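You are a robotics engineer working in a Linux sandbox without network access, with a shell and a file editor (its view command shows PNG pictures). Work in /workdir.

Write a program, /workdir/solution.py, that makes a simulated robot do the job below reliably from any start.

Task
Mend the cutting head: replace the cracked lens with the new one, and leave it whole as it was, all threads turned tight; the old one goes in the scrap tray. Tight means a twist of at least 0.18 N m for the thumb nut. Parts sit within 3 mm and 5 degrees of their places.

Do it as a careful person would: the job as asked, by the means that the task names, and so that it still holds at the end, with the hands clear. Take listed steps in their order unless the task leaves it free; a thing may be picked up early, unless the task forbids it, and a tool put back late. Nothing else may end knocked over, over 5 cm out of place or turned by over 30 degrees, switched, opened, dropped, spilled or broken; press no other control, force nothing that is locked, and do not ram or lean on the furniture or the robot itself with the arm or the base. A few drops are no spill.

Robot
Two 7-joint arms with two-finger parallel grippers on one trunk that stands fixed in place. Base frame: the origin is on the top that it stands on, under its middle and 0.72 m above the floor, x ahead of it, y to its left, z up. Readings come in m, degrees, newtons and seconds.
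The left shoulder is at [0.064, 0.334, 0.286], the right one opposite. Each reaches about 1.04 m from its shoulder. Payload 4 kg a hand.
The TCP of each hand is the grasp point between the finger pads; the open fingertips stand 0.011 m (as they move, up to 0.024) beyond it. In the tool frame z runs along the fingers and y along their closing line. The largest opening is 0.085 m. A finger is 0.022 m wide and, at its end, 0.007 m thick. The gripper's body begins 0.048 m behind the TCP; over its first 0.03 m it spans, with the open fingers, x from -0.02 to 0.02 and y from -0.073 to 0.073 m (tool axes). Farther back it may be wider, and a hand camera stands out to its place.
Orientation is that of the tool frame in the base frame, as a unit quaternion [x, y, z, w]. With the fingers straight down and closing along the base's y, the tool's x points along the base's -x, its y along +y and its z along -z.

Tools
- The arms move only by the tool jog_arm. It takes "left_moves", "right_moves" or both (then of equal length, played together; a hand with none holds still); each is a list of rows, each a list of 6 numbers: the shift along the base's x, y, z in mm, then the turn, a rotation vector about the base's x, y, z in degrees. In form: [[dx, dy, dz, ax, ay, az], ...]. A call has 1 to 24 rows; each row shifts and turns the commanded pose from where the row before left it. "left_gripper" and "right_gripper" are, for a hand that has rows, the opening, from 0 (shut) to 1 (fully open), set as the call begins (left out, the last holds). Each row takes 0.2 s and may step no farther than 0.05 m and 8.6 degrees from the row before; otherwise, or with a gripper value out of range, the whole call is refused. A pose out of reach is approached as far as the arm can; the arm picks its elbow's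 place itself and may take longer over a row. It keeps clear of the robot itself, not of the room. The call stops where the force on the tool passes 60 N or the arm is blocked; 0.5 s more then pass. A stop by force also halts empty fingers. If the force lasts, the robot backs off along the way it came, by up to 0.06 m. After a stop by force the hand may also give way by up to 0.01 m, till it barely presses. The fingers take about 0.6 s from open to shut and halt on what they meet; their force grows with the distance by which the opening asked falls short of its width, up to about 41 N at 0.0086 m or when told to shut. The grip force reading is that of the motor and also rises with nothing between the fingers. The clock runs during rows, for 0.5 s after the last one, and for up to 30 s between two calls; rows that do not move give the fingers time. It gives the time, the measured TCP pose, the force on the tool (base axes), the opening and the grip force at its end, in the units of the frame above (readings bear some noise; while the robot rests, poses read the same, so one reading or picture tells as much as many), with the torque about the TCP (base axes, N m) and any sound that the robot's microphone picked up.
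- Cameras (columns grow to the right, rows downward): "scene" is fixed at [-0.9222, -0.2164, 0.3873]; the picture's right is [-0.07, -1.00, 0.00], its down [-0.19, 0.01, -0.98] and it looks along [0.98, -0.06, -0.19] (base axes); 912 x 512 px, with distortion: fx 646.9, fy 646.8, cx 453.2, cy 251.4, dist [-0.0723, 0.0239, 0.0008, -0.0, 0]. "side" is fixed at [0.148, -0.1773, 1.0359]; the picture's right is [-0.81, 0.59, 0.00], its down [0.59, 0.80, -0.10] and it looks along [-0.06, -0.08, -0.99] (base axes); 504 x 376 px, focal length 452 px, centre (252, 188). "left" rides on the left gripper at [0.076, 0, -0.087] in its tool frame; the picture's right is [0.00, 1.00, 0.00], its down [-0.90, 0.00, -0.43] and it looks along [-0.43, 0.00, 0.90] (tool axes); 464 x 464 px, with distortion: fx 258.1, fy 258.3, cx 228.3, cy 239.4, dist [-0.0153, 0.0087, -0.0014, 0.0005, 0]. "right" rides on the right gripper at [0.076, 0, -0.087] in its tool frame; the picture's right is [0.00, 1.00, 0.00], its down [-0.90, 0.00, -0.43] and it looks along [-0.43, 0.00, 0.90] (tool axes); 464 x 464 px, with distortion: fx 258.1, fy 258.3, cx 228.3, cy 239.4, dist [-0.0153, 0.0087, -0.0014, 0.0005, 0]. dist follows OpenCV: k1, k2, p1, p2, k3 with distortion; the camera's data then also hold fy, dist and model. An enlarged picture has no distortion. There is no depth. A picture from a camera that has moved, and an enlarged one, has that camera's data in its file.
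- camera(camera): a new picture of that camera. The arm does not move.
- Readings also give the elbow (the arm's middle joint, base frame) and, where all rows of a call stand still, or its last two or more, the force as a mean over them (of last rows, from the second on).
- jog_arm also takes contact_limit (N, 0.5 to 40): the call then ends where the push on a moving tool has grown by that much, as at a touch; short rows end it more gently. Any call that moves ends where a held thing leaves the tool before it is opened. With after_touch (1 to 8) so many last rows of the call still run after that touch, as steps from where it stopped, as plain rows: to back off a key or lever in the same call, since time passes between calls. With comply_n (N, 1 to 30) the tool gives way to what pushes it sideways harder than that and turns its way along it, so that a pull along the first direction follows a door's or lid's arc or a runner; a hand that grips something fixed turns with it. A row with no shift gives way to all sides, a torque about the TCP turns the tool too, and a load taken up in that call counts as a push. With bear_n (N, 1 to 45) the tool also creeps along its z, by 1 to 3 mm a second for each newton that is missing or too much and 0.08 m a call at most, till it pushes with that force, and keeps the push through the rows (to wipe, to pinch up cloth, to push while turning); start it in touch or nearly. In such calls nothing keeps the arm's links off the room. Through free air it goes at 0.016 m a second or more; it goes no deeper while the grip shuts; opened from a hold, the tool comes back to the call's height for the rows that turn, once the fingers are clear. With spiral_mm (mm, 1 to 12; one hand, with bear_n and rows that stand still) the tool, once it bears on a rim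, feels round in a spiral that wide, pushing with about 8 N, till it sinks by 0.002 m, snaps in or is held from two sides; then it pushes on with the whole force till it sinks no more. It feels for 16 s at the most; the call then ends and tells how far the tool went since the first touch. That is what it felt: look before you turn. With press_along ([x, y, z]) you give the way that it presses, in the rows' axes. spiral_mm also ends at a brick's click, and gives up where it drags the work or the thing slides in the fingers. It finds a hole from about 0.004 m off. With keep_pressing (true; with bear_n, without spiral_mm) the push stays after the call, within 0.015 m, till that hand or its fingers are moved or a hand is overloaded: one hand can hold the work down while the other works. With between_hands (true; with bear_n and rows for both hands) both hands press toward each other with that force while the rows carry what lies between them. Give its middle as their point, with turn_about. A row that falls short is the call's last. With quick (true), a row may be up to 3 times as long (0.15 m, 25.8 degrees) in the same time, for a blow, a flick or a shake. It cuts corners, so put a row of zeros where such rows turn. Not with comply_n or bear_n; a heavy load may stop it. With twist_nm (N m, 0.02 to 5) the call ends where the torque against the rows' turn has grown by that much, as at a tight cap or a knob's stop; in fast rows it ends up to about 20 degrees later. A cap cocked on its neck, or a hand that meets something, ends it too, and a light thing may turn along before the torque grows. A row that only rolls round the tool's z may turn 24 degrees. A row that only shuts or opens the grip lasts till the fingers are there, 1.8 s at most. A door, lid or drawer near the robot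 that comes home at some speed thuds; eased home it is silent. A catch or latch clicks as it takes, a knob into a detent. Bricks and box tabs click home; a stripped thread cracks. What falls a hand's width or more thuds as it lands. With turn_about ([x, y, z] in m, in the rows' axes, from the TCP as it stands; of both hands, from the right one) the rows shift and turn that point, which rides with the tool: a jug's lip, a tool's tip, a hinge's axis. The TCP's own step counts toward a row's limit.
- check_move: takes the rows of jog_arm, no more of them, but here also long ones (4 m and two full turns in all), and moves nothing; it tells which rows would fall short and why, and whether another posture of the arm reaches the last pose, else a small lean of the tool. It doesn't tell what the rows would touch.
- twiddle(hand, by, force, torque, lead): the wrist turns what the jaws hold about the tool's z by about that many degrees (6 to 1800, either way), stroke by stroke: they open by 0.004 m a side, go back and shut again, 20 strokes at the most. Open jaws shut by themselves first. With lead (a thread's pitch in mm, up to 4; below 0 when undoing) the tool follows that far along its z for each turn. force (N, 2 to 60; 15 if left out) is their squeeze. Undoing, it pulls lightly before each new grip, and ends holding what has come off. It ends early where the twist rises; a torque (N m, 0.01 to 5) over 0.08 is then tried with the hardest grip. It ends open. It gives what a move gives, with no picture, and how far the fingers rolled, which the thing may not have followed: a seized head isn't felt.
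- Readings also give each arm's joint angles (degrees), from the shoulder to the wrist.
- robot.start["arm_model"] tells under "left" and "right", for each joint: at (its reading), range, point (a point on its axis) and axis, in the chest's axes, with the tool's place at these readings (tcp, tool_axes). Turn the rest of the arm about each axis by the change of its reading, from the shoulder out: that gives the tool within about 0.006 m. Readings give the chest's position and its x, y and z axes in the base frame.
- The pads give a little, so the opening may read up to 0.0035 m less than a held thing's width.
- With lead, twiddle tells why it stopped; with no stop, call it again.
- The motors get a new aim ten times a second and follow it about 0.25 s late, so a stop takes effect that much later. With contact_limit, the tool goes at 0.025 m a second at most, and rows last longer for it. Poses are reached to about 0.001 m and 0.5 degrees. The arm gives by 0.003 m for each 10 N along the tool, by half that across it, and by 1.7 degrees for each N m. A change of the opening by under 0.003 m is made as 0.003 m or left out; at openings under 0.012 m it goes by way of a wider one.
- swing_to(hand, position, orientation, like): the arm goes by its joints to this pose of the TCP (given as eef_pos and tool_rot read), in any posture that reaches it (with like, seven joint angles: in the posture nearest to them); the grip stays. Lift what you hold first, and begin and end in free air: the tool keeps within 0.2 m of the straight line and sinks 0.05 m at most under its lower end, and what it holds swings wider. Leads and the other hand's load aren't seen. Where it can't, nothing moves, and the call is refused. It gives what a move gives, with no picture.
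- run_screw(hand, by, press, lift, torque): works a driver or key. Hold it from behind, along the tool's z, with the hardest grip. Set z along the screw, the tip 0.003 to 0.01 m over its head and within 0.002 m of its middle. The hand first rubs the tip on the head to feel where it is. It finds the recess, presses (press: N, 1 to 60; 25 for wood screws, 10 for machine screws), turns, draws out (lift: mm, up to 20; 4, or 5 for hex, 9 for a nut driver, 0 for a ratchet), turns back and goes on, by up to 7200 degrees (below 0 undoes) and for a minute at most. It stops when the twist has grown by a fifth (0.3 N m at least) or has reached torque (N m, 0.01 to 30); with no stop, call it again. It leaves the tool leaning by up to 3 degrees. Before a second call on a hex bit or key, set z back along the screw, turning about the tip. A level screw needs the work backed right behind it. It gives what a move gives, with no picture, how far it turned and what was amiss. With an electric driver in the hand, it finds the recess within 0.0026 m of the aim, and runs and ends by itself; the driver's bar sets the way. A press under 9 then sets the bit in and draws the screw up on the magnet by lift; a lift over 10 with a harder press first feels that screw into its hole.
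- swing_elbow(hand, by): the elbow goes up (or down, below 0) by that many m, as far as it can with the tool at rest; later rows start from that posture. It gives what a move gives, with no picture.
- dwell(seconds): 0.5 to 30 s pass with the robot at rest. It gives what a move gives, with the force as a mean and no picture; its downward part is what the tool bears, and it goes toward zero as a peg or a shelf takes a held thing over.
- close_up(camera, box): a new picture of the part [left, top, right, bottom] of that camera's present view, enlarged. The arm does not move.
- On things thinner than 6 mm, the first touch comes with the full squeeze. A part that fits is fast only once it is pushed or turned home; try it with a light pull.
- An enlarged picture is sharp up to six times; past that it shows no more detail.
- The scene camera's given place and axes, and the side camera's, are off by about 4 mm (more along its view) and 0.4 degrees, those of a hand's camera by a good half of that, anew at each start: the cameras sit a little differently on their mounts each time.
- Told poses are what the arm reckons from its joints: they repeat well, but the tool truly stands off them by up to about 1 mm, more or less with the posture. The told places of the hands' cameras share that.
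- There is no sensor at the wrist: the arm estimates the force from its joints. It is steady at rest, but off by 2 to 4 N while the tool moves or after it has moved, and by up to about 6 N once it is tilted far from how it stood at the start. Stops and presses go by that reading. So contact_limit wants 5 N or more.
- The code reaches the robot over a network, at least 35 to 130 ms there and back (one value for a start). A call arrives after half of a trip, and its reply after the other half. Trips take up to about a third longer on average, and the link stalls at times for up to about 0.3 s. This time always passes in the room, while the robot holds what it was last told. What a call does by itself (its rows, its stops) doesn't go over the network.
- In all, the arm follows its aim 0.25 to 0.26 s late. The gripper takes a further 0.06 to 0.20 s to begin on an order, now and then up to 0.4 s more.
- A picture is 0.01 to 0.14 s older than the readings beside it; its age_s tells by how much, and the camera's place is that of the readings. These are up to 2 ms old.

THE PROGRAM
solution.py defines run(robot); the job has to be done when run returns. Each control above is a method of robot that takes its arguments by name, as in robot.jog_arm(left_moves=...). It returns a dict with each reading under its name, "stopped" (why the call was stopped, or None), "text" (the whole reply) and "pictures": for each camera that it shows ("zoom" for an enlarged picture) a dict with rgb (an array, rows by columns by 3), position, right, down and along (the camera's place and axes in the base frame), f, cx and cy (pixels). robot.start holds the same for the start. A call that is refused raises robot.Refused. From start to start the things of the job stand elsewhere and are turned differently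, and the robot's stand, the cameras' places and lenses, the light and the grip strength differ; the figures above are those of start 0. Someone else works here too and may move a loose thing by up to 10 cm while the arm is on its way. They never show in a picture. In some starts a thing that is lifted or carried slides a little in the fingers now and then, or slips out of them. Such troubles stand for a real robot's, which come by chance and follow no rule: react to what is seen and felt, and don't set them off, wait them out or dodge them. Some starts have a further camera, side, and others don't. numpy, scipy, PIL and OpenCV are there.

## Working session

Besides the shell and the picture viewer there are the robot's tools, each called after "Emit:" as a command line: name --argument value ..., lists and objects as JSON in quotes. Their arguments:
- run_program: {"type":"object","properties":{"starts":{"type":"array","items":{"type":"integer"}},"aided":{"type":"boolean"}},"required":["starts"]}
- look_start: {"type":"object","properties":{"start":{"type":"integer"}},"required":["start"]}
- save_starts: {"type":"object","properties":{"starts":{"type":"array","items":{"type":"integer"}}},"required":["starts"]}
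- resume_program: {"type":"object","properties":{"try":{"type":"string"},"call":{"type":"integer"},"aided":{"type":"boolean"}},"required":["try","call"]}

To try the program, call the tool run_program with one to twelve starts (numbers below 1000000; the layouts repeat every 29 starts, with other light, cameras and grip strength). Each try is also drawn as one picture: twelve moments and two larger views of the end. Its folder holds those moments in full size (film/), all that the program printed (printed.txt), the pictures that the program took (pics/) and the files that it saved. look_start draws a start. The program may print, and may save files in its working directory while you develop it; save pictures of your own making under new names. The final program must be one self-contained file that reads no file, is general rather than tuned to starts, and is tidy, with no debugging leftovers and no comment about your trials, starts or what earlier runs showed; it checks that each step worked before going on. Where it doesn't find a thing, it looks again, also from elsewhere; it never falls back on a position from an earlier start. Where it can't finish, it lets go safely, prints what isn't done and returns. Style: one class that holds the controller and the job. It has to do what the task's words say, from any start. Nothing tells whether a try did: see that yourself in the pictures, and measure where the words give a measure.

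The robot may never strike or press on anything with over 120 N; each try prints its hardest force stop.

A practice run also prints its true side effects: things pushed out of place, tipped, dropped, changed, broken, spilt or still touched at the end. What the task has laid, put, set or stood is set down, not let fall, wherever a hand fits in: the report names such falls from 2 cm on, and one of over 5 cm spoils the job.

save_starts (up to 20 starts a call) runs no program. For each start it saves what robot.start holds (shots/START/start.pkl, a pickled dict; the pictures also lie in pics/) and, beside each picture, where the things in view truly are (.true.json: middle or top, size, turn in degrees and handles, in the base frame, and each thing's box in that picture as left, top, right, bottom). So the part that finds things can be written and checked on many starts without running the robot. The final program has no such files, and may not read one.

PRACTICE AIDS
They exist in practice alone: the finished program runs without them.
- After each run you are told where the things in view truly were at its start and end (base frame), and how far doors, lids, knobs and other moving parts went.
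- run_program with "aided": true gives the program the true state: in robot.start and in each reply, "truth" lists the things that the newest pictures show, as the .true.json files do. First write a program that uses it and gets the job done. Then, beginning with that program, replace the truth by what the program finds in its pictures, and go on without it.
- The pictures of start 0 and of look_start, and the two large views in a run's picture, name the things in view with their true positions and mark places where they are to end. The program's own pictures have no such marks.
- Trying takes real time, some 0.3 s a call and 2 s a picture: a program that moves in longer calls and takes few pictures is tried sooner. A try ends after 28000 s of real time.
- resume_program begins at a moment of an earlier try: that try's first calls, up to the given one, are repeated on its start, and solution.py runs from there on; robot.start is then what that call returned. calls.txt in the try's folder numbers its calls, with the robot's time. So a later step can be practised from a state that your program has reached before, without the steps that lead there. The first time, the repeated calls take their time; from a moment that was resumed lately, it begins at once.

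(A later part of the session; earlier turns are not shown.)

```bash
cd /workdir && sed -n 900,1400p dev/main.py
```

```text
            x, y, z = pose[:3, 3] - seat[:3, 3]
            in_line = thing.is_nut or abs(pose[:3, 0] @ seat[:3, 1]) < 0.08
            if upright and in_line and np.hypot(x, y) < 0.006 and abs(z) < (0.01 if thing.is_nut else 0.003):
                thing.place, thing.pose = 'head', seat

    def search(self, thing):
        """Find a thing that is not where it was: look from here, then from all round, then with the other hand."""
        last = thing.pose[:3, 3] * (1, 1, 0)
        if thing.seat is not None and np.linalg.norm(last - self.head.pose[:3, 3]) < 0.06:
            thing.place, thing.pose = 'head', self.head.pose @ thing.seat
            if self.inspect(thing):
                return
        thing.place = None
        if self.find(thing, self.look(self.hand)):
            return
        for hand in (self.hand,) if self.held else (self.hand, OTHER[self.hand]):
            self.take_turn(hand, self.head.pose)
            views = [view for height, ahead in ((0.2, 0.06), (0.33, 0.08)) for view in self.views(last, height, ahead, 0.04)]
            for view in views + [self.station(hand, number) for number in range(len(STATIONS))]:
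                if self.travel(view) and self.find(thing, self.look(hand)):
                    return
                self.still_held()
        raise RuntimeError(f'the {thing.name} is nowhere to be seen')

    def views(self, point, height, ahead, spacing):
        """Up to three poses of the hand, turned far apart, that show a point ahead of the fingers."""
        shifts = spacing * np.arange(-4, 5)
        x, y, yaw = combinations(shifts, shifts, self.bearing(self.hand, point) + np.arange(-135, 136, 15))
        poses = frame(point[0] + x, point[1] + y, height, yaw)
        off = np.linalg.norm(carry(np.linalg.inv(poses), [point])[:, 0, :2] - (ahead, 0), axis=1)
        good = self.in_reach(self.hand, poses, 0.006) & (off < 4 * spacing)
        good[good] = self.clearance(poses[good], self.moving_points(), widen(self.terrain(), 0.02)) > 0.01
        if not good.any():
            return []
        low, high = yaw[good].min(), yaw[good].max()
        middle, spread = (low + high) / 2, min((high - low) / 2, 80)
        return [poses[good][np.argmin(np.abs(yaw[good] - middle - turn) + 12 * off[good] / spacing)]
                for turn in (spread, 0, -spread)]

    def inspect(self, thing):
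        """Check in an enlarged picture that a thing is about where it should be, and note just where."""
        picture = self.zoom(self.hand, carry(thing.pose, thing.shell))
        pose, quality = self.locate(thing, picture, [thing.pose])
        thing.place = None
        if quality > (0.25 if thing is self.tray else 0.5):
            self.note(thing, pose)
        return thing.place is not None

    def in_place(self, thing, tolerance):
        before = carry(thing.pose, thing.shell)
        return self.inspect(thing) and np.abs(carry(thing.pose, thing.shell) - before).max() < tolerance

    def locate(self, thing, picture, guesses):
        """The best fit of a thing that rests as one of the guesses does, and its quality. A part that
        fits badly so may lie at a slant."""
        fits = []
        for guess in guesses:
            up = np.abs(guess[2, :3])
            grounded = up.max() > 0.9999 and carry(guess, thing.shell)[:, 2].min() < 0.016
            height_known = grounded and (picture['hand'] in self.camera_error or thing.outline != PLATE)
            freedom = np.r_[np.where(height_known & (up > 0.9999), 0, 0.005), 10 * (up[::-1] > 0.02)]
            pose, quality = self.fit(thing, picture, guess, freedom)
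            fits.append((frame(z=grounded * (guess[2, 3] - pose[2, 3])) @ pose, quality, grounded))
        level, level_quality, grounded = max(fits, key=lambda fit: fit[1])
        best, best_quality = level, level_quality
        for pitch, roll in ((0, 0), (15, 0), (-15, 0), (0, 20), (0, -20)) if thing.seat is not None and self.hand else ():
            if best_quality > (0.72 if thing.is_nut else 0.85):
                break
            guess = level @ frame(*thing.middle, 0, pitch, roll) @ frame(*-thing.middle)
            pose, quality = self.fit(thing, picture, guess, (0.02, 0.02, 0.02, 20, 20, 20))
            heights = carry(pose, thing.shell)[:, 2]
            raised = (heights - carry(level, thing.shell)[:, 2]).max() > 0.004 or not grounded
            if quality > max(best_quality, level_quality + 0.12, 0.62) and raised and heights.min() > -0.006:
                best, best_quality = frame(z=max(-heights.min(), 0)) @ pose, quality
        return best, best_quality * self.has_colour(thing, picture, best)

    def has_colour(self, thing, picture, pose):
        points = rim(np.subtract(thing.outline, 0.002), thing.height)[0]
        return sample(self.mask(picture, thing.colour), project(picture, carry(pose, [points]))).mean() > 0.2

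    def measure_head(self):
        """Look at the head's top plate from three sides. That gives its pose as this arm reckons it,
        and how far the camera sits off its told place."""
        plates = [part for part in self.parts if part.place == 'head' and not part.is_nut]
        if not plates:
            return
        plate = plates[-1]
        rows, seen, yaws = [], [], []
        for view in self.views(plate.pose[:3, 3], 0.175, 0.02, 0.015):
            if self.travel(view):
                self.look(self.hand)
                picture = self.zoom(self.hand, carry(plate.pose, plate.shell))
                pose, quality = max((self.fit(plate, picture, plate.pose @ frame(x), (0.005, 0.005, 0.005, 4, 0, 0))
                                     for x in (0, -0.005, 0.005)), key=lambda fit: fit[1])
                if quality > 0.5:
                    rows.append(np.c_[np.eye(3)[:, :2], -picture['hand_axes']])
                    seen.append(pose[:3, 3] - plate.seat[:3, 3])
                    yaws.append(state_of(np.linalg.inv(self.head.pose) @ pose)[3])
        if len(rows) < 2:
            raise RuntimeError('the head could not be measured')
        rows.append(0.1 * np.eye(5)[2:])
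        answer = np.linalg.lstsq(np.vstack(rows), np.concatenate(seen + [np.zeros(3)]), rcond=None)[0]
        self.camera_error[self.hand] = self.camera_error.get(self.hand, 0) + answer[2:]
        self.head.pose = frame(*answer[:2], 0, state_of(self.head.pose)[3] + np.median(yaws))
        self.head_measured_by = self.hand
        for part in self.parts:
            if part.place == 'head':
                part.pose = self.head.pose @ part.seat

    def measure_grasp(self, part):
        """See how the part really lies between the fingers; it may have slid."""
        hand = frame(*self.measured(self.hand))
        expected = hand @ np.linalg.inv(self.grasp)
        picture = self.zoom(self.hand, carry(expected, part.shell))
        pose, quality = self.fit(part, picture, expected, (0.003, 0.001, 0.0003, 1, 0, 0))
        for x, z, pitch in zip(*combinations([0, -0.006, 0.006], [0, -0.005], [0, -10, 10])):
            if quality > (0.6 if part.is_nut else 0.7):
                break
            slid = self.fit(part, picture, expected @ frame(x, 0, z, 0, pitch), (0.005, 0.001, 0.005, 1, 8, 0))
            if slid[1] > quality + 0.08:
                pose, quality = slid
        if quality > 0.35:
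            self.grasp = np.linalg.inv(pose) @ hand

    def cracked(self, picture, pose):
        """The cracked glass is dark against its mount; the new one is bright."""
        def brightness(*radii):
            points = np.stack([rim((radius,) * 3, self.old_lens.height, radius / 6)[0] for radius in radii])
            return np.median(sample(picture['rgb'], project(picture, carry(pose, points)))[..., 0])
        return brightness(0.003, 0.005) < 0.72 * brightness(0.0155, 0.0165)

    def contour(self, thing, pose, picture):
        """The edges by which a thing is measured, in its own frame, and the way they run: a plate's top
        face with its holes and cone, or the silhouette of a nut or the tray."""
        if thing.outline != PLATE:
            points, ways = silhouette(picture, pose, thing.pieces)
            if thing is self.held:
                aside = np.abs(carry(np.linalg.inv(self.grasp), points)[:, 1])
                return points[aside < aside.max() - 0.0023], ways[aside < aside.max() - 0.0023]
            return points, ways
        circles = [(CONE, 0)] if thing.colour == 'silver' else []
        if thing is not self.head and thing.place != 'head':
            circles += [(HOLE, STUD), (HOLE, -STUD)]
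        edges = [rim(PLATE, thing.height)]
        for circle, x in circles:
            points, normals = rim(circle, thing.height, circle[0] / 3)
            edges.append((points + (x, 0, 0), -normals))
        points, normals = map(np.vstack, zip(*edges))
        return points, np.cross((0, 0, 1), normals)

    def fit(self, thing, picture, guess, freedom):
        """Move a thing's contour onto the edges in a picture. `freedom` tells how far each of its
        six coordinates may be off. Gives the pose and the share of the contour that lies on edges."""
        plate = thing.outline == PLATE
        image = picture['rgb'] if plate else cv2.GaussianBlur(self.mask(picture, thing.colour), (0, 0), 1.5)
        scale = picture['f'] / np.linalg.norm(carry(guess, [(0, 0, thing.height)]) - picture['position'])
        freedom = np.multiply(freedom, (1, 1, 1, not thing.is_nut, 1, 1))
        free = np.diag(freedom)[np.flatnonzero(freedom)]
        middle, back = guess @ frame(*thing.middle), frame(*-thing.middle)
        change = np.zeros(len(free))

        def pose(change):
            return middle @ frame(*change @ free) @ back

        def pixels(change, offset=0):
            return project(picture, carry(pose(change), points + offset))

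        def misses(change):
            return ((pixels(change) - edges) * across).sum(1)[found] / scale

        for reach in (0.007, 0.004, 0.002, 0.001):
            points, ways = self.contour(thing, pose(change), picture)
            along = pixels(change, 1e-4 * ways) - pixels(change)
            along /= np.linalg.norm(along, axis=1, keepdims=True) + 1e-12
            across = along[:, ::-1] * (-1, 1)
            edges, found = self.edges(image, pixels(change), along, across, max(4.0, reach * scale))
            change = least_squares(lambda change: np.r_[misses(change) * 5 / reach, 0.3 * change], change,
                                   loss='cauchy', max_nfev=12).x
        tolerance = max(0.0003 if plate else 0.0007, 1.5 / scale) * (2 if thing is self.tray else 1)
        return pose(change), (np.abs(misses(change)) < tolerance).sum() / len(points)

    @staticmethod
    def edges(image, pixels, along, across, reach):
        """From inside each contour point outward: the first strong change of colour, and whether there is one."""
        steps = np.arange(-reach, reach + 0.01, 0.5)
        probes = pixels[:, None] + steps[:, None] * across[:, None]
        profile = sum(sample(image, probes + k * along[:, None], cv2.BORDER_REPLICATE) for k in (-1, 0, 1)) / 3
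        slope = np.linalg.norm(gaussian_filter1d(np.atleast_3d(profile), 1.6, axis=1, order=1, mode='nearest'), axis=2)
        before, here, after = slope[:, :-2], slope[:, 1:-1], slope[:, 2:]
        peaks = (here >= before) & (here > after) & (here > np.maximum(0.016, 0.45 * slope.max(1, keepdims=True)))
        first = np.arange(len(pixels)), peaks.argmax(1)
        curve = np.minimum(before[first] - 2 * here[first] + after[first], -1e-9)
        offset = steps[first[1] + 1] + np.clip(0.25 * (before[first] - after[first]) / curve, -0.5, 0.5)
        return pixels + offset[:, None] * across, peaks.any(1)

    # ---------------------------------------------------------------- gripping

    def grip(self, opening):
        self.drive([self.aim[self.hand]], **{self.hand + '_gripper': opening / FULL_OPENING})

    def take_hold(self, part):
        self.grip(0)
        self.held = part
        return self.holding()

    def release(self, opening=OPENING):
        self.held = None
        self.grip(opening)

    def holding(self):
        width = np.ptp(carry(np.linalg.inv(self.grasp), self.held.shell)[:, 1]) if self.held.is_nut else 2 * PLATE[1]
        return abs(self.reading[self.hand + '_width'] + 0.001 - width) < 0.004

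    def still_held(self):
        """Tells whether the part is still in the fingers; if not, it is noted as lost near the hand."""
        if self.held and not self.holding():
            self.held.place, self.held.pose = None, self.held_pose()
            self.release()
        return self.held is not None

    def held_pose(self):
        return frame(*self.measured(self.hand)) @ np.linalg.inv(self.grasp)

    def moving_points(self):
        if self.held is None:
            return self.hand_points
        return np.vstack([self.hand_points, carry(np.linalg.inv(self.grasp), self.held.shell)])

    # ---------------------------------------------------------------- moving

    def measured(self, hand):
        """The hand's state, its yaw counted the way in which the last joint is wound."""
        pose = frame(*self.reading[hand + '_eef_pos'])
        pose[:3, :3] = Rotation.from_quat(self.reading[hand + '_tool_rot']).as_matrix() * (1, -1, -1)
        state = state_of(pose)
        wound = self.bearing(hand, state) - SIDE[hand] * self.reading[hand + '_joint angles'][6]
        state[3] = wound + wrap(state[3] - wound)
        return state

    def unwound(self, pose):
        """The state of a pose, with the yaw that the working hand can turn to."""
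        state = state_of(pose)
        state[3] = self.bearing(self.hand, pose[:3, 3] + WRIST * pose[:3, 2]) + self.wrist_turn(self.hand, pose)
        return state

    @staticmethod
    def station(hand, number):
        x, y, yaw = STATIONS[number]
        return frame(x, SIDE[hand] * y, STATION_HEIGHT, SIDE[hand] * yaw)

    def rows(self, hand, states):
        poses = frame(*np.vstack([self.aim[hand], states]).T)
        turns = Rotation.from_matrix(poses[1:, :3, :3] @ np.swapaxes(poses[:-1, :3, :3], 1, 2))
        return np.c_[1000 * np.diff(poses[:, :3, 3], axis=0), turns.as_rotvec(degrees=True)].tolist()

    def move_both(self, goals):
        count = max(len(line(self.aim[hand], goal, 0.03, 8.4)) for hand, goal in goals.items())
        paths = {hand: self.rows(hand, np.linspace(self.aim[hand], goal, count + 1)[1:]) for hand, goal in goals.items()}
        for first in range(0, count, 24):
            moves = {hand + '_moves': rows[first:first + 24] for hand, rows in paths.items()}
            self.reading.update(self.robot.jog_arm(**moves))
            if self.reading['stopped']:
                raise RuntimeError('an arm was stopped while looking round')
        self.aim = {hand: self.measured(hand) for hand in SIDE}

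    def drive(self, states, **options):
        """Send the working hand through the states, one row each. Tells whether it was not stopped.
        A hand that has lost its part stays where it is till it lets go."""
        hand = self.hand
        for first in range(0, len(states), 24):
            if self.held and not self.holding():
                return False
            part = np.array(states[first:first + 24])
            self.reading.update(self.robot.jog_arm(**{hand + '_moves': self.rows(hand, part)}, **options))
            if 'out of reach' in self.reading['text']:
                self.aim[hand] = self.measured(hand)
                return False
            if self.reading['stopped']:
                way = np.vstack([np.linspace(a, b, 20) for a, b in zip([self.aim[hand], *part], part)])
                self.aim[hand] = way[np.linalg.norm((way - self.measured(hand)) * np.repeat((1000, 1), 3), axis=1).argmin()]
                return False
            self.aim[hand] = part[-1]
        return True

    def resync(self):
        """In free air: draw the reckoned aim toward where the hand really stands."""
        self.aim[self.hand] = self.aim[self.hand] + 0.7 * (self.measured(self.hand) - self.aim[self.hand])

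    def glide(self, pose):
        self.drive(line(self.aim[self.hand], self.unwound(pose), 0.012, 6))
        self.resync()

    def rise(self, height):
        start = self.aim[self.hand]
        self.drive(line(start, start + (0, 0, height, 0, 0, 0), 0.008, 6))
        self.resync()

    def align(self, pose, tolerance=0.0004):
        for _ in range(3):
            error = np.abs(self.measured(self.hand) - self.unwound(pose))
            if np.hypot(*error[:2]) < tolerance and error[2] < 0.0012 and error[3:].max() < 1500 * tolerance:
                return
            self.glide(pose)

    def lower(self, pose, step, force=7):
        """Go down to a pose, but stop at a touch. Gives the height that is left."""
        goal = self.unwound(pose)
        left = np.inf
        for _ in range(4):
            free = self.drive(line(self.aim[self.hand], goal, step, 6), contact_limit=force)
            before, left = left, self.measured(self.hand)[2] - goal[2]
            if free or left < 0.002 or before - left < 0.0007 or self.held and not self.holding():
                break
        return left

    def first_short(self, states):
        """The first of the states that the robot says it would not reach, or None."""
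        text = self.robot.check_move(**{self.hand + '_moves': self.rows(self.hand, states[:24])})['text']
        if 'fall short' not in text:
            return None
        return int(re.search(r'fall short\D*(\d+)', text).group(1)) - 1

    def travel(self, goal, then=None):
        """Go to a pose by up to three straight legs that keep clear of everything, provided that the
        pose `then` is in reach from there. Tells whether there was such a way."""
        self.raise_elbow()
        start, end = self.aim[self.hand], self.unwound(goal)
        places = [middle + shift for middle in (start[:2], end[:2], (start[:2] + end[:2]) / 2)
                  for shift in ((0, 0), *rim((0.07,) * 3, spacing=1)[0][:, :2])]
        nodes = np.array([start, end] + [(*place, z, *turn) for place in places for turn in (start[3:], end[3:])
                                         for z in (max(start[2], end[2]), 0.2, 0.345)])
        costs = cdist(*[nodes * np.repeat((1, 0.001), 3)] * 2) + 0.03 * (1 - np.eye(len(nodes)))
        weighed = np.eye(len(nodes), dtype=bool)
        points, tight = self.moving_points(), self.terrain()
        roomy = np.maximum(widen(tight, 0.012), widen(tight * (tight > 0.13) * (tight < 1), 0.035)) + 0.008
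        refusals = 0
        while refusals < 5 and weighed.sum() < 2500:
            totals = costs[0][:, None] + costs + costs[:, 1]
            route = (0, *np.unravel_index(totals.argmin(), totals.shape), 1)
            legs = [leg for leg in zip(route, route[1:]) if leg[0] != leg[1]]
            if np.isinf(totals.min()):
                break
            leg = next((leg for leg in legs if not weighed[leg]), None)
            if leg:
                costs[leg] += self.toll(*nodes[list(leg)], points, tight, roomy)
                weighed[leg] = True
                continue
            checks = [np.linspace(*nodes[list(leg)], 7)[1:] for leg in legs]
            short = self.first_short(np.vstack(checks + ([] if then is None else [self.unwound(then)])))
            if short is None:
                return self.follow([nodes[leg[1]] for leg in legs])
            if short >= 6 * len(legs):
                break
            costs[legs[short // 6]] = np.inf
            refusals += 1
        return False

    def toll(self, start, end, points, tight, roomy):
        """What a leg costs beyond its length: a little where it is cramped, all where it is blocked."""
        poses = frame(*line(start, end, 0.012, 6).T)
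        if not self.in_reach(self.hand, poses).all():
            return np.inf
        if np.allclose(start[[0, 1, 3]], end[[0, 1, 3]]) and end[2] > start[2]:
            return 0
        cramped = poses[self.clearance(poses, points, roomy) < 0]
        return np.inf if (self.clearance(cramped, points, tight) < 0.003).any() else 0.04 * len(cramped)

    def follow(self, corners):
        states = []
        for start, end in zip([self.aim[self.hand], *corners], corners):
            states += [*line(start, end, 0.02 if self.held else 0.03, 8), end]
        if not self.drive(states[:-1]) and self.reading['stopped'] and (self.held is None or self.holding()):
            raise RuntimeError('the arm met something on its way')
        self.resync()
        return True

    def raise_elbow(self):
        """The elbow sinks sideways as the hand rolls to and fro; bring it back up."""
        if abs(self.reading[self.hand + '_joint angles'][2]) > 55:
            self.reading.update(self.robot.swing_elbow(hand=self.hand, by=0.2))

    def take_turn(self, hand, work):
        """Make this hand the working one. The other arm folds back, leaning away from the work."""
        idle = OTHER[hand]
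        facing = np.clip(-SIDE[idle] * self.bearing(idle, work[:3, 3]), -25, 40)
        near = np.linalg.norm(work[:2, 3] - self.shoulder[idle][:2]) < 0.18
        if hand == self.hand and not (near and abs(facing - self.folded[idle]) > 10):
            return
        if self.hand and not self.travel(self.station(self.hand, 0)):
            raise RuntimeError('the arm finds no way back')
        joints = (FOLDED + (facing, 0, 0, 0, 0, 0, 0)).tolist()
        self.swing(idle, self.forward(idle, joints), joints)
        self.folded[idle] = facing
        if self.folded.pop(hand, None) is not None:
            self.swing(hand, self.station(hand, 0), self.rest[hand])
        self.hand = hand
        self.grip(OPENING)

    def swing(self, hand, pose, joints):
        orientation = Rotation.from_matrix(pose[:3, :3] * (1, -1, -1)).as_quat()
        self.reading.update(self.robot.swing_to(hand=hand, position=pose[:3, 3].tolist(),
                                                orientation=orientation.tolist(), like=list(joints)))
        self.aim[hand] = self.measured(hand)
        if self.reading['stopped']:
            raise RuntimeError(f'the {hand} arm was stopped in its swing')

    def forward(self, hand, joints):
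        """The hand's pose at these joint angles."""
        model = self.robot.start['arm_model'][hand]
        pose = frame(*self.chest)
        for angle, rest, point, axis in zip(joints, model['at'], np.array(model['point']), np.array(model['axis'])):
            turn = np.eye(4)
            turn[:3, :3] = Rotation.from_rotvec(axis * (angle - rest), degrees=True).as_matrix()
            pose = pose @ frame(*point) @ turn @ frame(*-point)
        tool = frame(*model['tcp'])
        tool[:3, :3] = np.transpose(model['tool_axes']) * (1, -1, -1)
        return pose @ tool


def run(robot):
    HeadMender(robot).mend()
```

```bash
cd /workdir/dev && cat tail.py mk.sh lg.sh pic.py ed.py fake.py t4.py t7.py
```

```text
# ======================= development harness
import sys, time, traceback
def _fmt(a,n=1): return '['+' '.join(('%.'+str(n)+'f')%v for v in np.ravel(a))+']'
def _st(s): return _fmt(np.asarray(s)*[1e3,1e3,1e3,1,1,1])
class _Log:
    def __init__(s,robot): s._r=robot; s.start=robot.start; s.Refused=robot.Refused; s.n=0; s.p=0; s.m=None; s.truth={}
    def __getattr__(s,name):
        def call(**k):
            s.n+=1
            try: r=getattr(s._r,name)(**k)
            except s.Refused as e: print('#%d REFUSED'%s.n,name,k if name!='jog_arm' else '',e); raise
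            h=k.get('hand') or k.get('camera') or ('left' if 'left_moves' in k else 'right')
            who='<'.join([f.name for f in traceback.extract_stack()[-2::-1] if f.name not in('drive','w','call')][:2])
            ex=' '.join(l for l in r['text'].split('\n') if not l.startswith(("left_","right_","chest","clock","left joints","right joints")))
            if name=='check_move':
                if 'every row' not in r['text']: print('#%d check(%s) %d rows:'%(s.n,who,len(k[h+'_moves'])),ex[:330])
            elif name in('camera','close_up'):
                s.truth=r.get('truth',[]); s.p+=1; print('#%d pic %d'%(s.n,s.p),h,who)
            else:
                if s.m: s.m.reading.update(r)
                o={a:b for a,b in k.items() if 'moves' not in a and a not in('hand','position','orientation','like')}
                print('#%d %.0fs %s %s'%(s.n,r['clock'],h[0],who),_st(s.m.measured(h)),'F',_fmt(r[h+'_force']),'T%.2f'%r[h+'_ft_torque'][2],'w%.1f'%(r[h+'_width']*1e3),'j3,7',_fmt(np.array(r[h+'_joint angles'])[[2,6]],0),'STOP' if r['stopped'] else '',ex[:200])
            return r
        return call
def _wrap(name,show):
    f=getattr(HeadMender,name)
    def w(s,*a,**k):
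        t=time.process_time(); r=f(s,*a,**k); txt=show(s,r,*a)
        if txt is not None: print('   >',name,txt,'cpu%.1f'%(time.process_time()-t))
        return r
    setattr(HeadMender,name,w)
def _tr(s,th,pose):
    n='thumb nut' if th.is_nut else 'nozzle block' if th is s.head else th.name
    c=[t for t in s.robot.truth if t['name']==n]
    if not c: return ''
    t=min(c,key=lambda t:np.linalg.norm(t['centre'][:2]-pose[:2,3]))
    return 'TRUE %s z%.0f yaw%d tilt%d'%(_fmt(np.array(t['centre'][:2])*1e3,0),t['foot_top_z'][0]*1e3,t['yaw'],t['tilt'])
_wrap('fit',lambda s,r,th,p,g,f:'p%d %s %s q%.2f d%s %s'%(s.robot.p,th.name,_st(state_of(r[0])),r[1],_st(state_of(np.linalg.inv(g)@r[0])),_tr(s,th,r[0])))
_wrap('approach',lambda s,r,p,pl:'%s -> %s via %s grasp %s'%(p.name,pl,r,_st(state_of(s.grasp))))
_wrap('pick',lambda s,r,p:'%s %s'%(p.name,r))
_wrap('put',lambda s,r,p,pl:'%s %s now %s'%(p.name,pl,p.place))
_wrap('search',lambda s,r,p:'%s'%p.name)
_wrap('screw',lambda s,r,*a:'%s idle %.2f'%(r,np.mean(s.idle_twists[s.hand])))
_wrap('travel',lambda s,r,g,*a:None if r else 'FAILED '+_st(state_of(g)))
_wrap('measure_head',lambda s,r:'%s cam %s'%(_st(state_of(s.head.pose)),_fmt(s.camera_error[s.hand]*1e3)))
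def _map(m,name):
    h=m.terrain(); im=cv2.applyColorMap((np.sqrt(np.clip(h/0.3,0,1))*255).astype(np.uint8),cv2.COLORMAP_JET); im[(m.bench==0)&(h==0)]=60
    cv2.imwrite(name,im[::-1,::-1])
_wrap('choose_hand',lambda s,r:_map(s,'map0.png'))
def run(robot):
    out=sys.stdout; sys.stdout=open('log.txt','w',buffering=1)
    L=_Log(robot); m=L.m=HeadMender(L)
    try: m.mend(); _map(m,'map1.png')
    except Exception: print(traceback.format_exc()); print(traceback.format_exc()[-300:],file=out)
    sys.stdout=out; m.report()
cd /workdir/dev; cat main.py tail.py > ../solution.py; python3 -m py_compile ../solution.py && echo ok
sed -E "s/ j3,7 \[[^]]*\]//; s/ cpu0\.[0-9]//; s/-0\.0([] ])/0\1/g; s/ 0\.0([] ])/ 0\1/g; s/ 0\.0([] ])/ 0\1/g; s/  +/ /g; s/stopped in row ([0-9]+) \([a-z]+ hand\): the /r\1 /; s/; the commanded pose.*//; s/on the tool changed by as much as was asked//" "$@" | grep -v "pic "
import sys,glob,subprocess
run=sys.argv[1]; fs=sorted(glob.glob('/workdir/runs/%s/pics/*.png'%run),key=lambda f:int(f.split('/')[-1].split('_')[0])); fs=[f for f in fs if '/000_' not in f]
sel=[fs[int(k)-1] if int(k)>0 else fs[int(k)] for k in sys.argv[2:]]
print(len(fs),[f.split('/')[-1] for f in sel])
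subprocess.run(['python3','/workdir/dev/mont.py','/tmp/m.png',str(min(3,len(sel))),'400']+sel)
import re
class Ed:
    def __init__(s,f='/workdir/dev/main.py'): s.f=f; s.t=open(f).read()
    def rep(s,a,b):
        assert s.t.count(a)==1,(s.t.count(a),a); s.t=s.t.replace(a,b)
    def fn(s,name,new):
        m=re.search(r'^(    @staticmethod\n)?    def %s\(.*?(?=^    def |^    @|^    # ----|^\n^def )'%name,s.t,re.S|re.M); assert m,name
        s.t=s.t[:m.start()]+(new.strip('\n')+'\n\n' if new else '')+s.t[m.end():]
    def save(s): open(s.f,'w').write(s.t)
import numpy as np, cv2, json, glob, pickle, time, sys
import main as M
from vis import load
from tr import truth,start
from scipy.spatial.transform import Rotation
np.set_printoptions(precision=3,suppress=True,linewidth=200)
class Fake:
    """serves stored wide pictures; zooms are crops"""
    Refused=KeyError
    def __init__(s,L): s.start=start(L); s.cur={}
    def set(s,hand,f): s.cur[hand]=load(f)
    def base(s,hand):
        p=s.cur[hand]; y=p['right']; z=0.902*p['along']-0.432*p['down']; x=np.cross(y,z); R=np.c_[x,y,z]
        return {hand+'_eef_pos':p['position']-R@[.076,0,-.087],hand+'_tool_rot':Rotation.from_matrix(R).as_quat(),hand+'_joint angles':[0]*7}
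    def camera(s,camera): return dict(s.base(camera),pictures={camera:s.cur[camera]})
    def close_up(s,camera,box):
        p=dict(s.cur[camera]); k=464/(box[2]-box[0])
        p['rgb']=cv2.warpAffine(p['rgb'],np.array([[k,0,-k*box[0]],[0,k,-k*box[1]]]),(464,464),flags=cv2.INTER_CUBIC)
        p['f']*=k;p['fy']*=k;p['cx']=(p['cx']-box[0])*k;p['cy']=(p['cy']-box[1])*k
        return dict(s.base(camera),pictures={'zoom':p})
from fake import *
import re
of=M.HeadMender.locate
Q=[]
def loc(s,*a):
    r=of(s,*a); Q.append('%.2f'%r[1]); return r
M.HeadMender.locate=loc
def setup(run):
    L=int(run.split('start')[1])%29
    r=Fake(L); m=M.HeadMender(r); T={t['name']:t for t in truth(L)}
    log=open('../runs/%s/log.txt'%run).read()
    fs=sorted([f for f in glob.glob('../runs/%s/pics/*.png'%run) if re.search('left|right',f) and '/000_' not in f],key=lambda f:int(f.split('/')[-1].split('_')[0]))
    for f in fs[:6]:
        hand=f.split('_')[-1][:-4]; r.set(hand,f); p=m.look(hand)
        for th in (m.head,m.new_lens,m.tray):
            if not th.place: m.find(th,p)
    g=re.search(r'measure_head \[(.*?)\] cam \[(.*?)\]',log); m.hand=m.fitter=fs[6].split('_')[-1][:-4]
    m.head.pose=M.frame(*np.array(g.group(1).split(),float)/[1e3,1e3,1e3,1,1,1]); m.camera_error[m.hand]=np.array(g.group(2).split(),float)/1e3
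    for f in fs[6:9]: r.set(m.hand,f); m.look(m.hand)
    for part in (m.old_lens,*m.covers,*m.nuts): part.place,part.pose='head',m.head.pose@part.seat
    return r,m,fs
def show(th):
    return '%s mid %s axis %s'%(th.place,(M.carry(th.pose,[(0,0,th.height/2)])[0]*1e3).round(1),th.pose[:3,2].round(2))
if __name__=='__main__':
  for run in ('013_start2','013_start27','013_start9','013_start12','012_start24'):
    r,m,fs=setup(run); print(run,Q); th=m.nuts[0]
    if run=='013_start2': m.nuts[1].place='bench'; m.nuts[1].pose=M.frame(.2,-.15)
    if run=='013_start12':
        th=m.covers[1]
        for p in (*m.nuts,m.covers[2]): p.place=None
    if run=='012_start24': th=m.covers[2]
    for f in fs[9:18]:
        th.place=None; r.set(m.hand,f); Q.clear(); t0=time.time(); ok=m.find(th,m.look(m.hand))
        print('  ',f[-12:],ok and show(th),*Q,'%.1fs'%(time.time()-t0))
    Q.clear()
from t4 import *
from multiprocessing import Pool
S=lambda p:(M.state_of(p)*[1e3,1e3,1e3,1,1,1]).round().astype(int).tolist()
def step(m,part,place):
    for stop in dict.fromkeys((place,'bench')):
        for hand in (m.hand,M.OTHER[m.hand]):
            o=next(m.options(part,hand,stop),None)
            if o:
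                g=m.goals(part,hand,o[0],stop)[0]; m.note(part,g); m.hand=hand
                return '%s %s g%s -> %s %s'%(part.name[:6],hand[0],S(o[0])[::4],part.place,S(g@o[0])[:2]+S(g@o[0])[3:5])
    return part.name+' FAIL'
def job(run):
    r,m,fs=setup(run); t0=time.time(); out=[run]
    for p in (*m.nuts,*m.covers[::-1]): out.append(step(m,p,'bench'))
    out.append(step(m,m.old_lens,'tray')); out.append(step(m,m.new_lens,'head'))
    return ' | '.join(out).replace(', ',',').replace(' -> bench','')+' %.0fs'%(time.time()-t0)
if __name__=='__main__':
  with Pool(6) as P:
    for o in P.map(job,[d.split('/')[-1] for d in sorted(glob.glob('../runs/013_*'))]): print(o)
```

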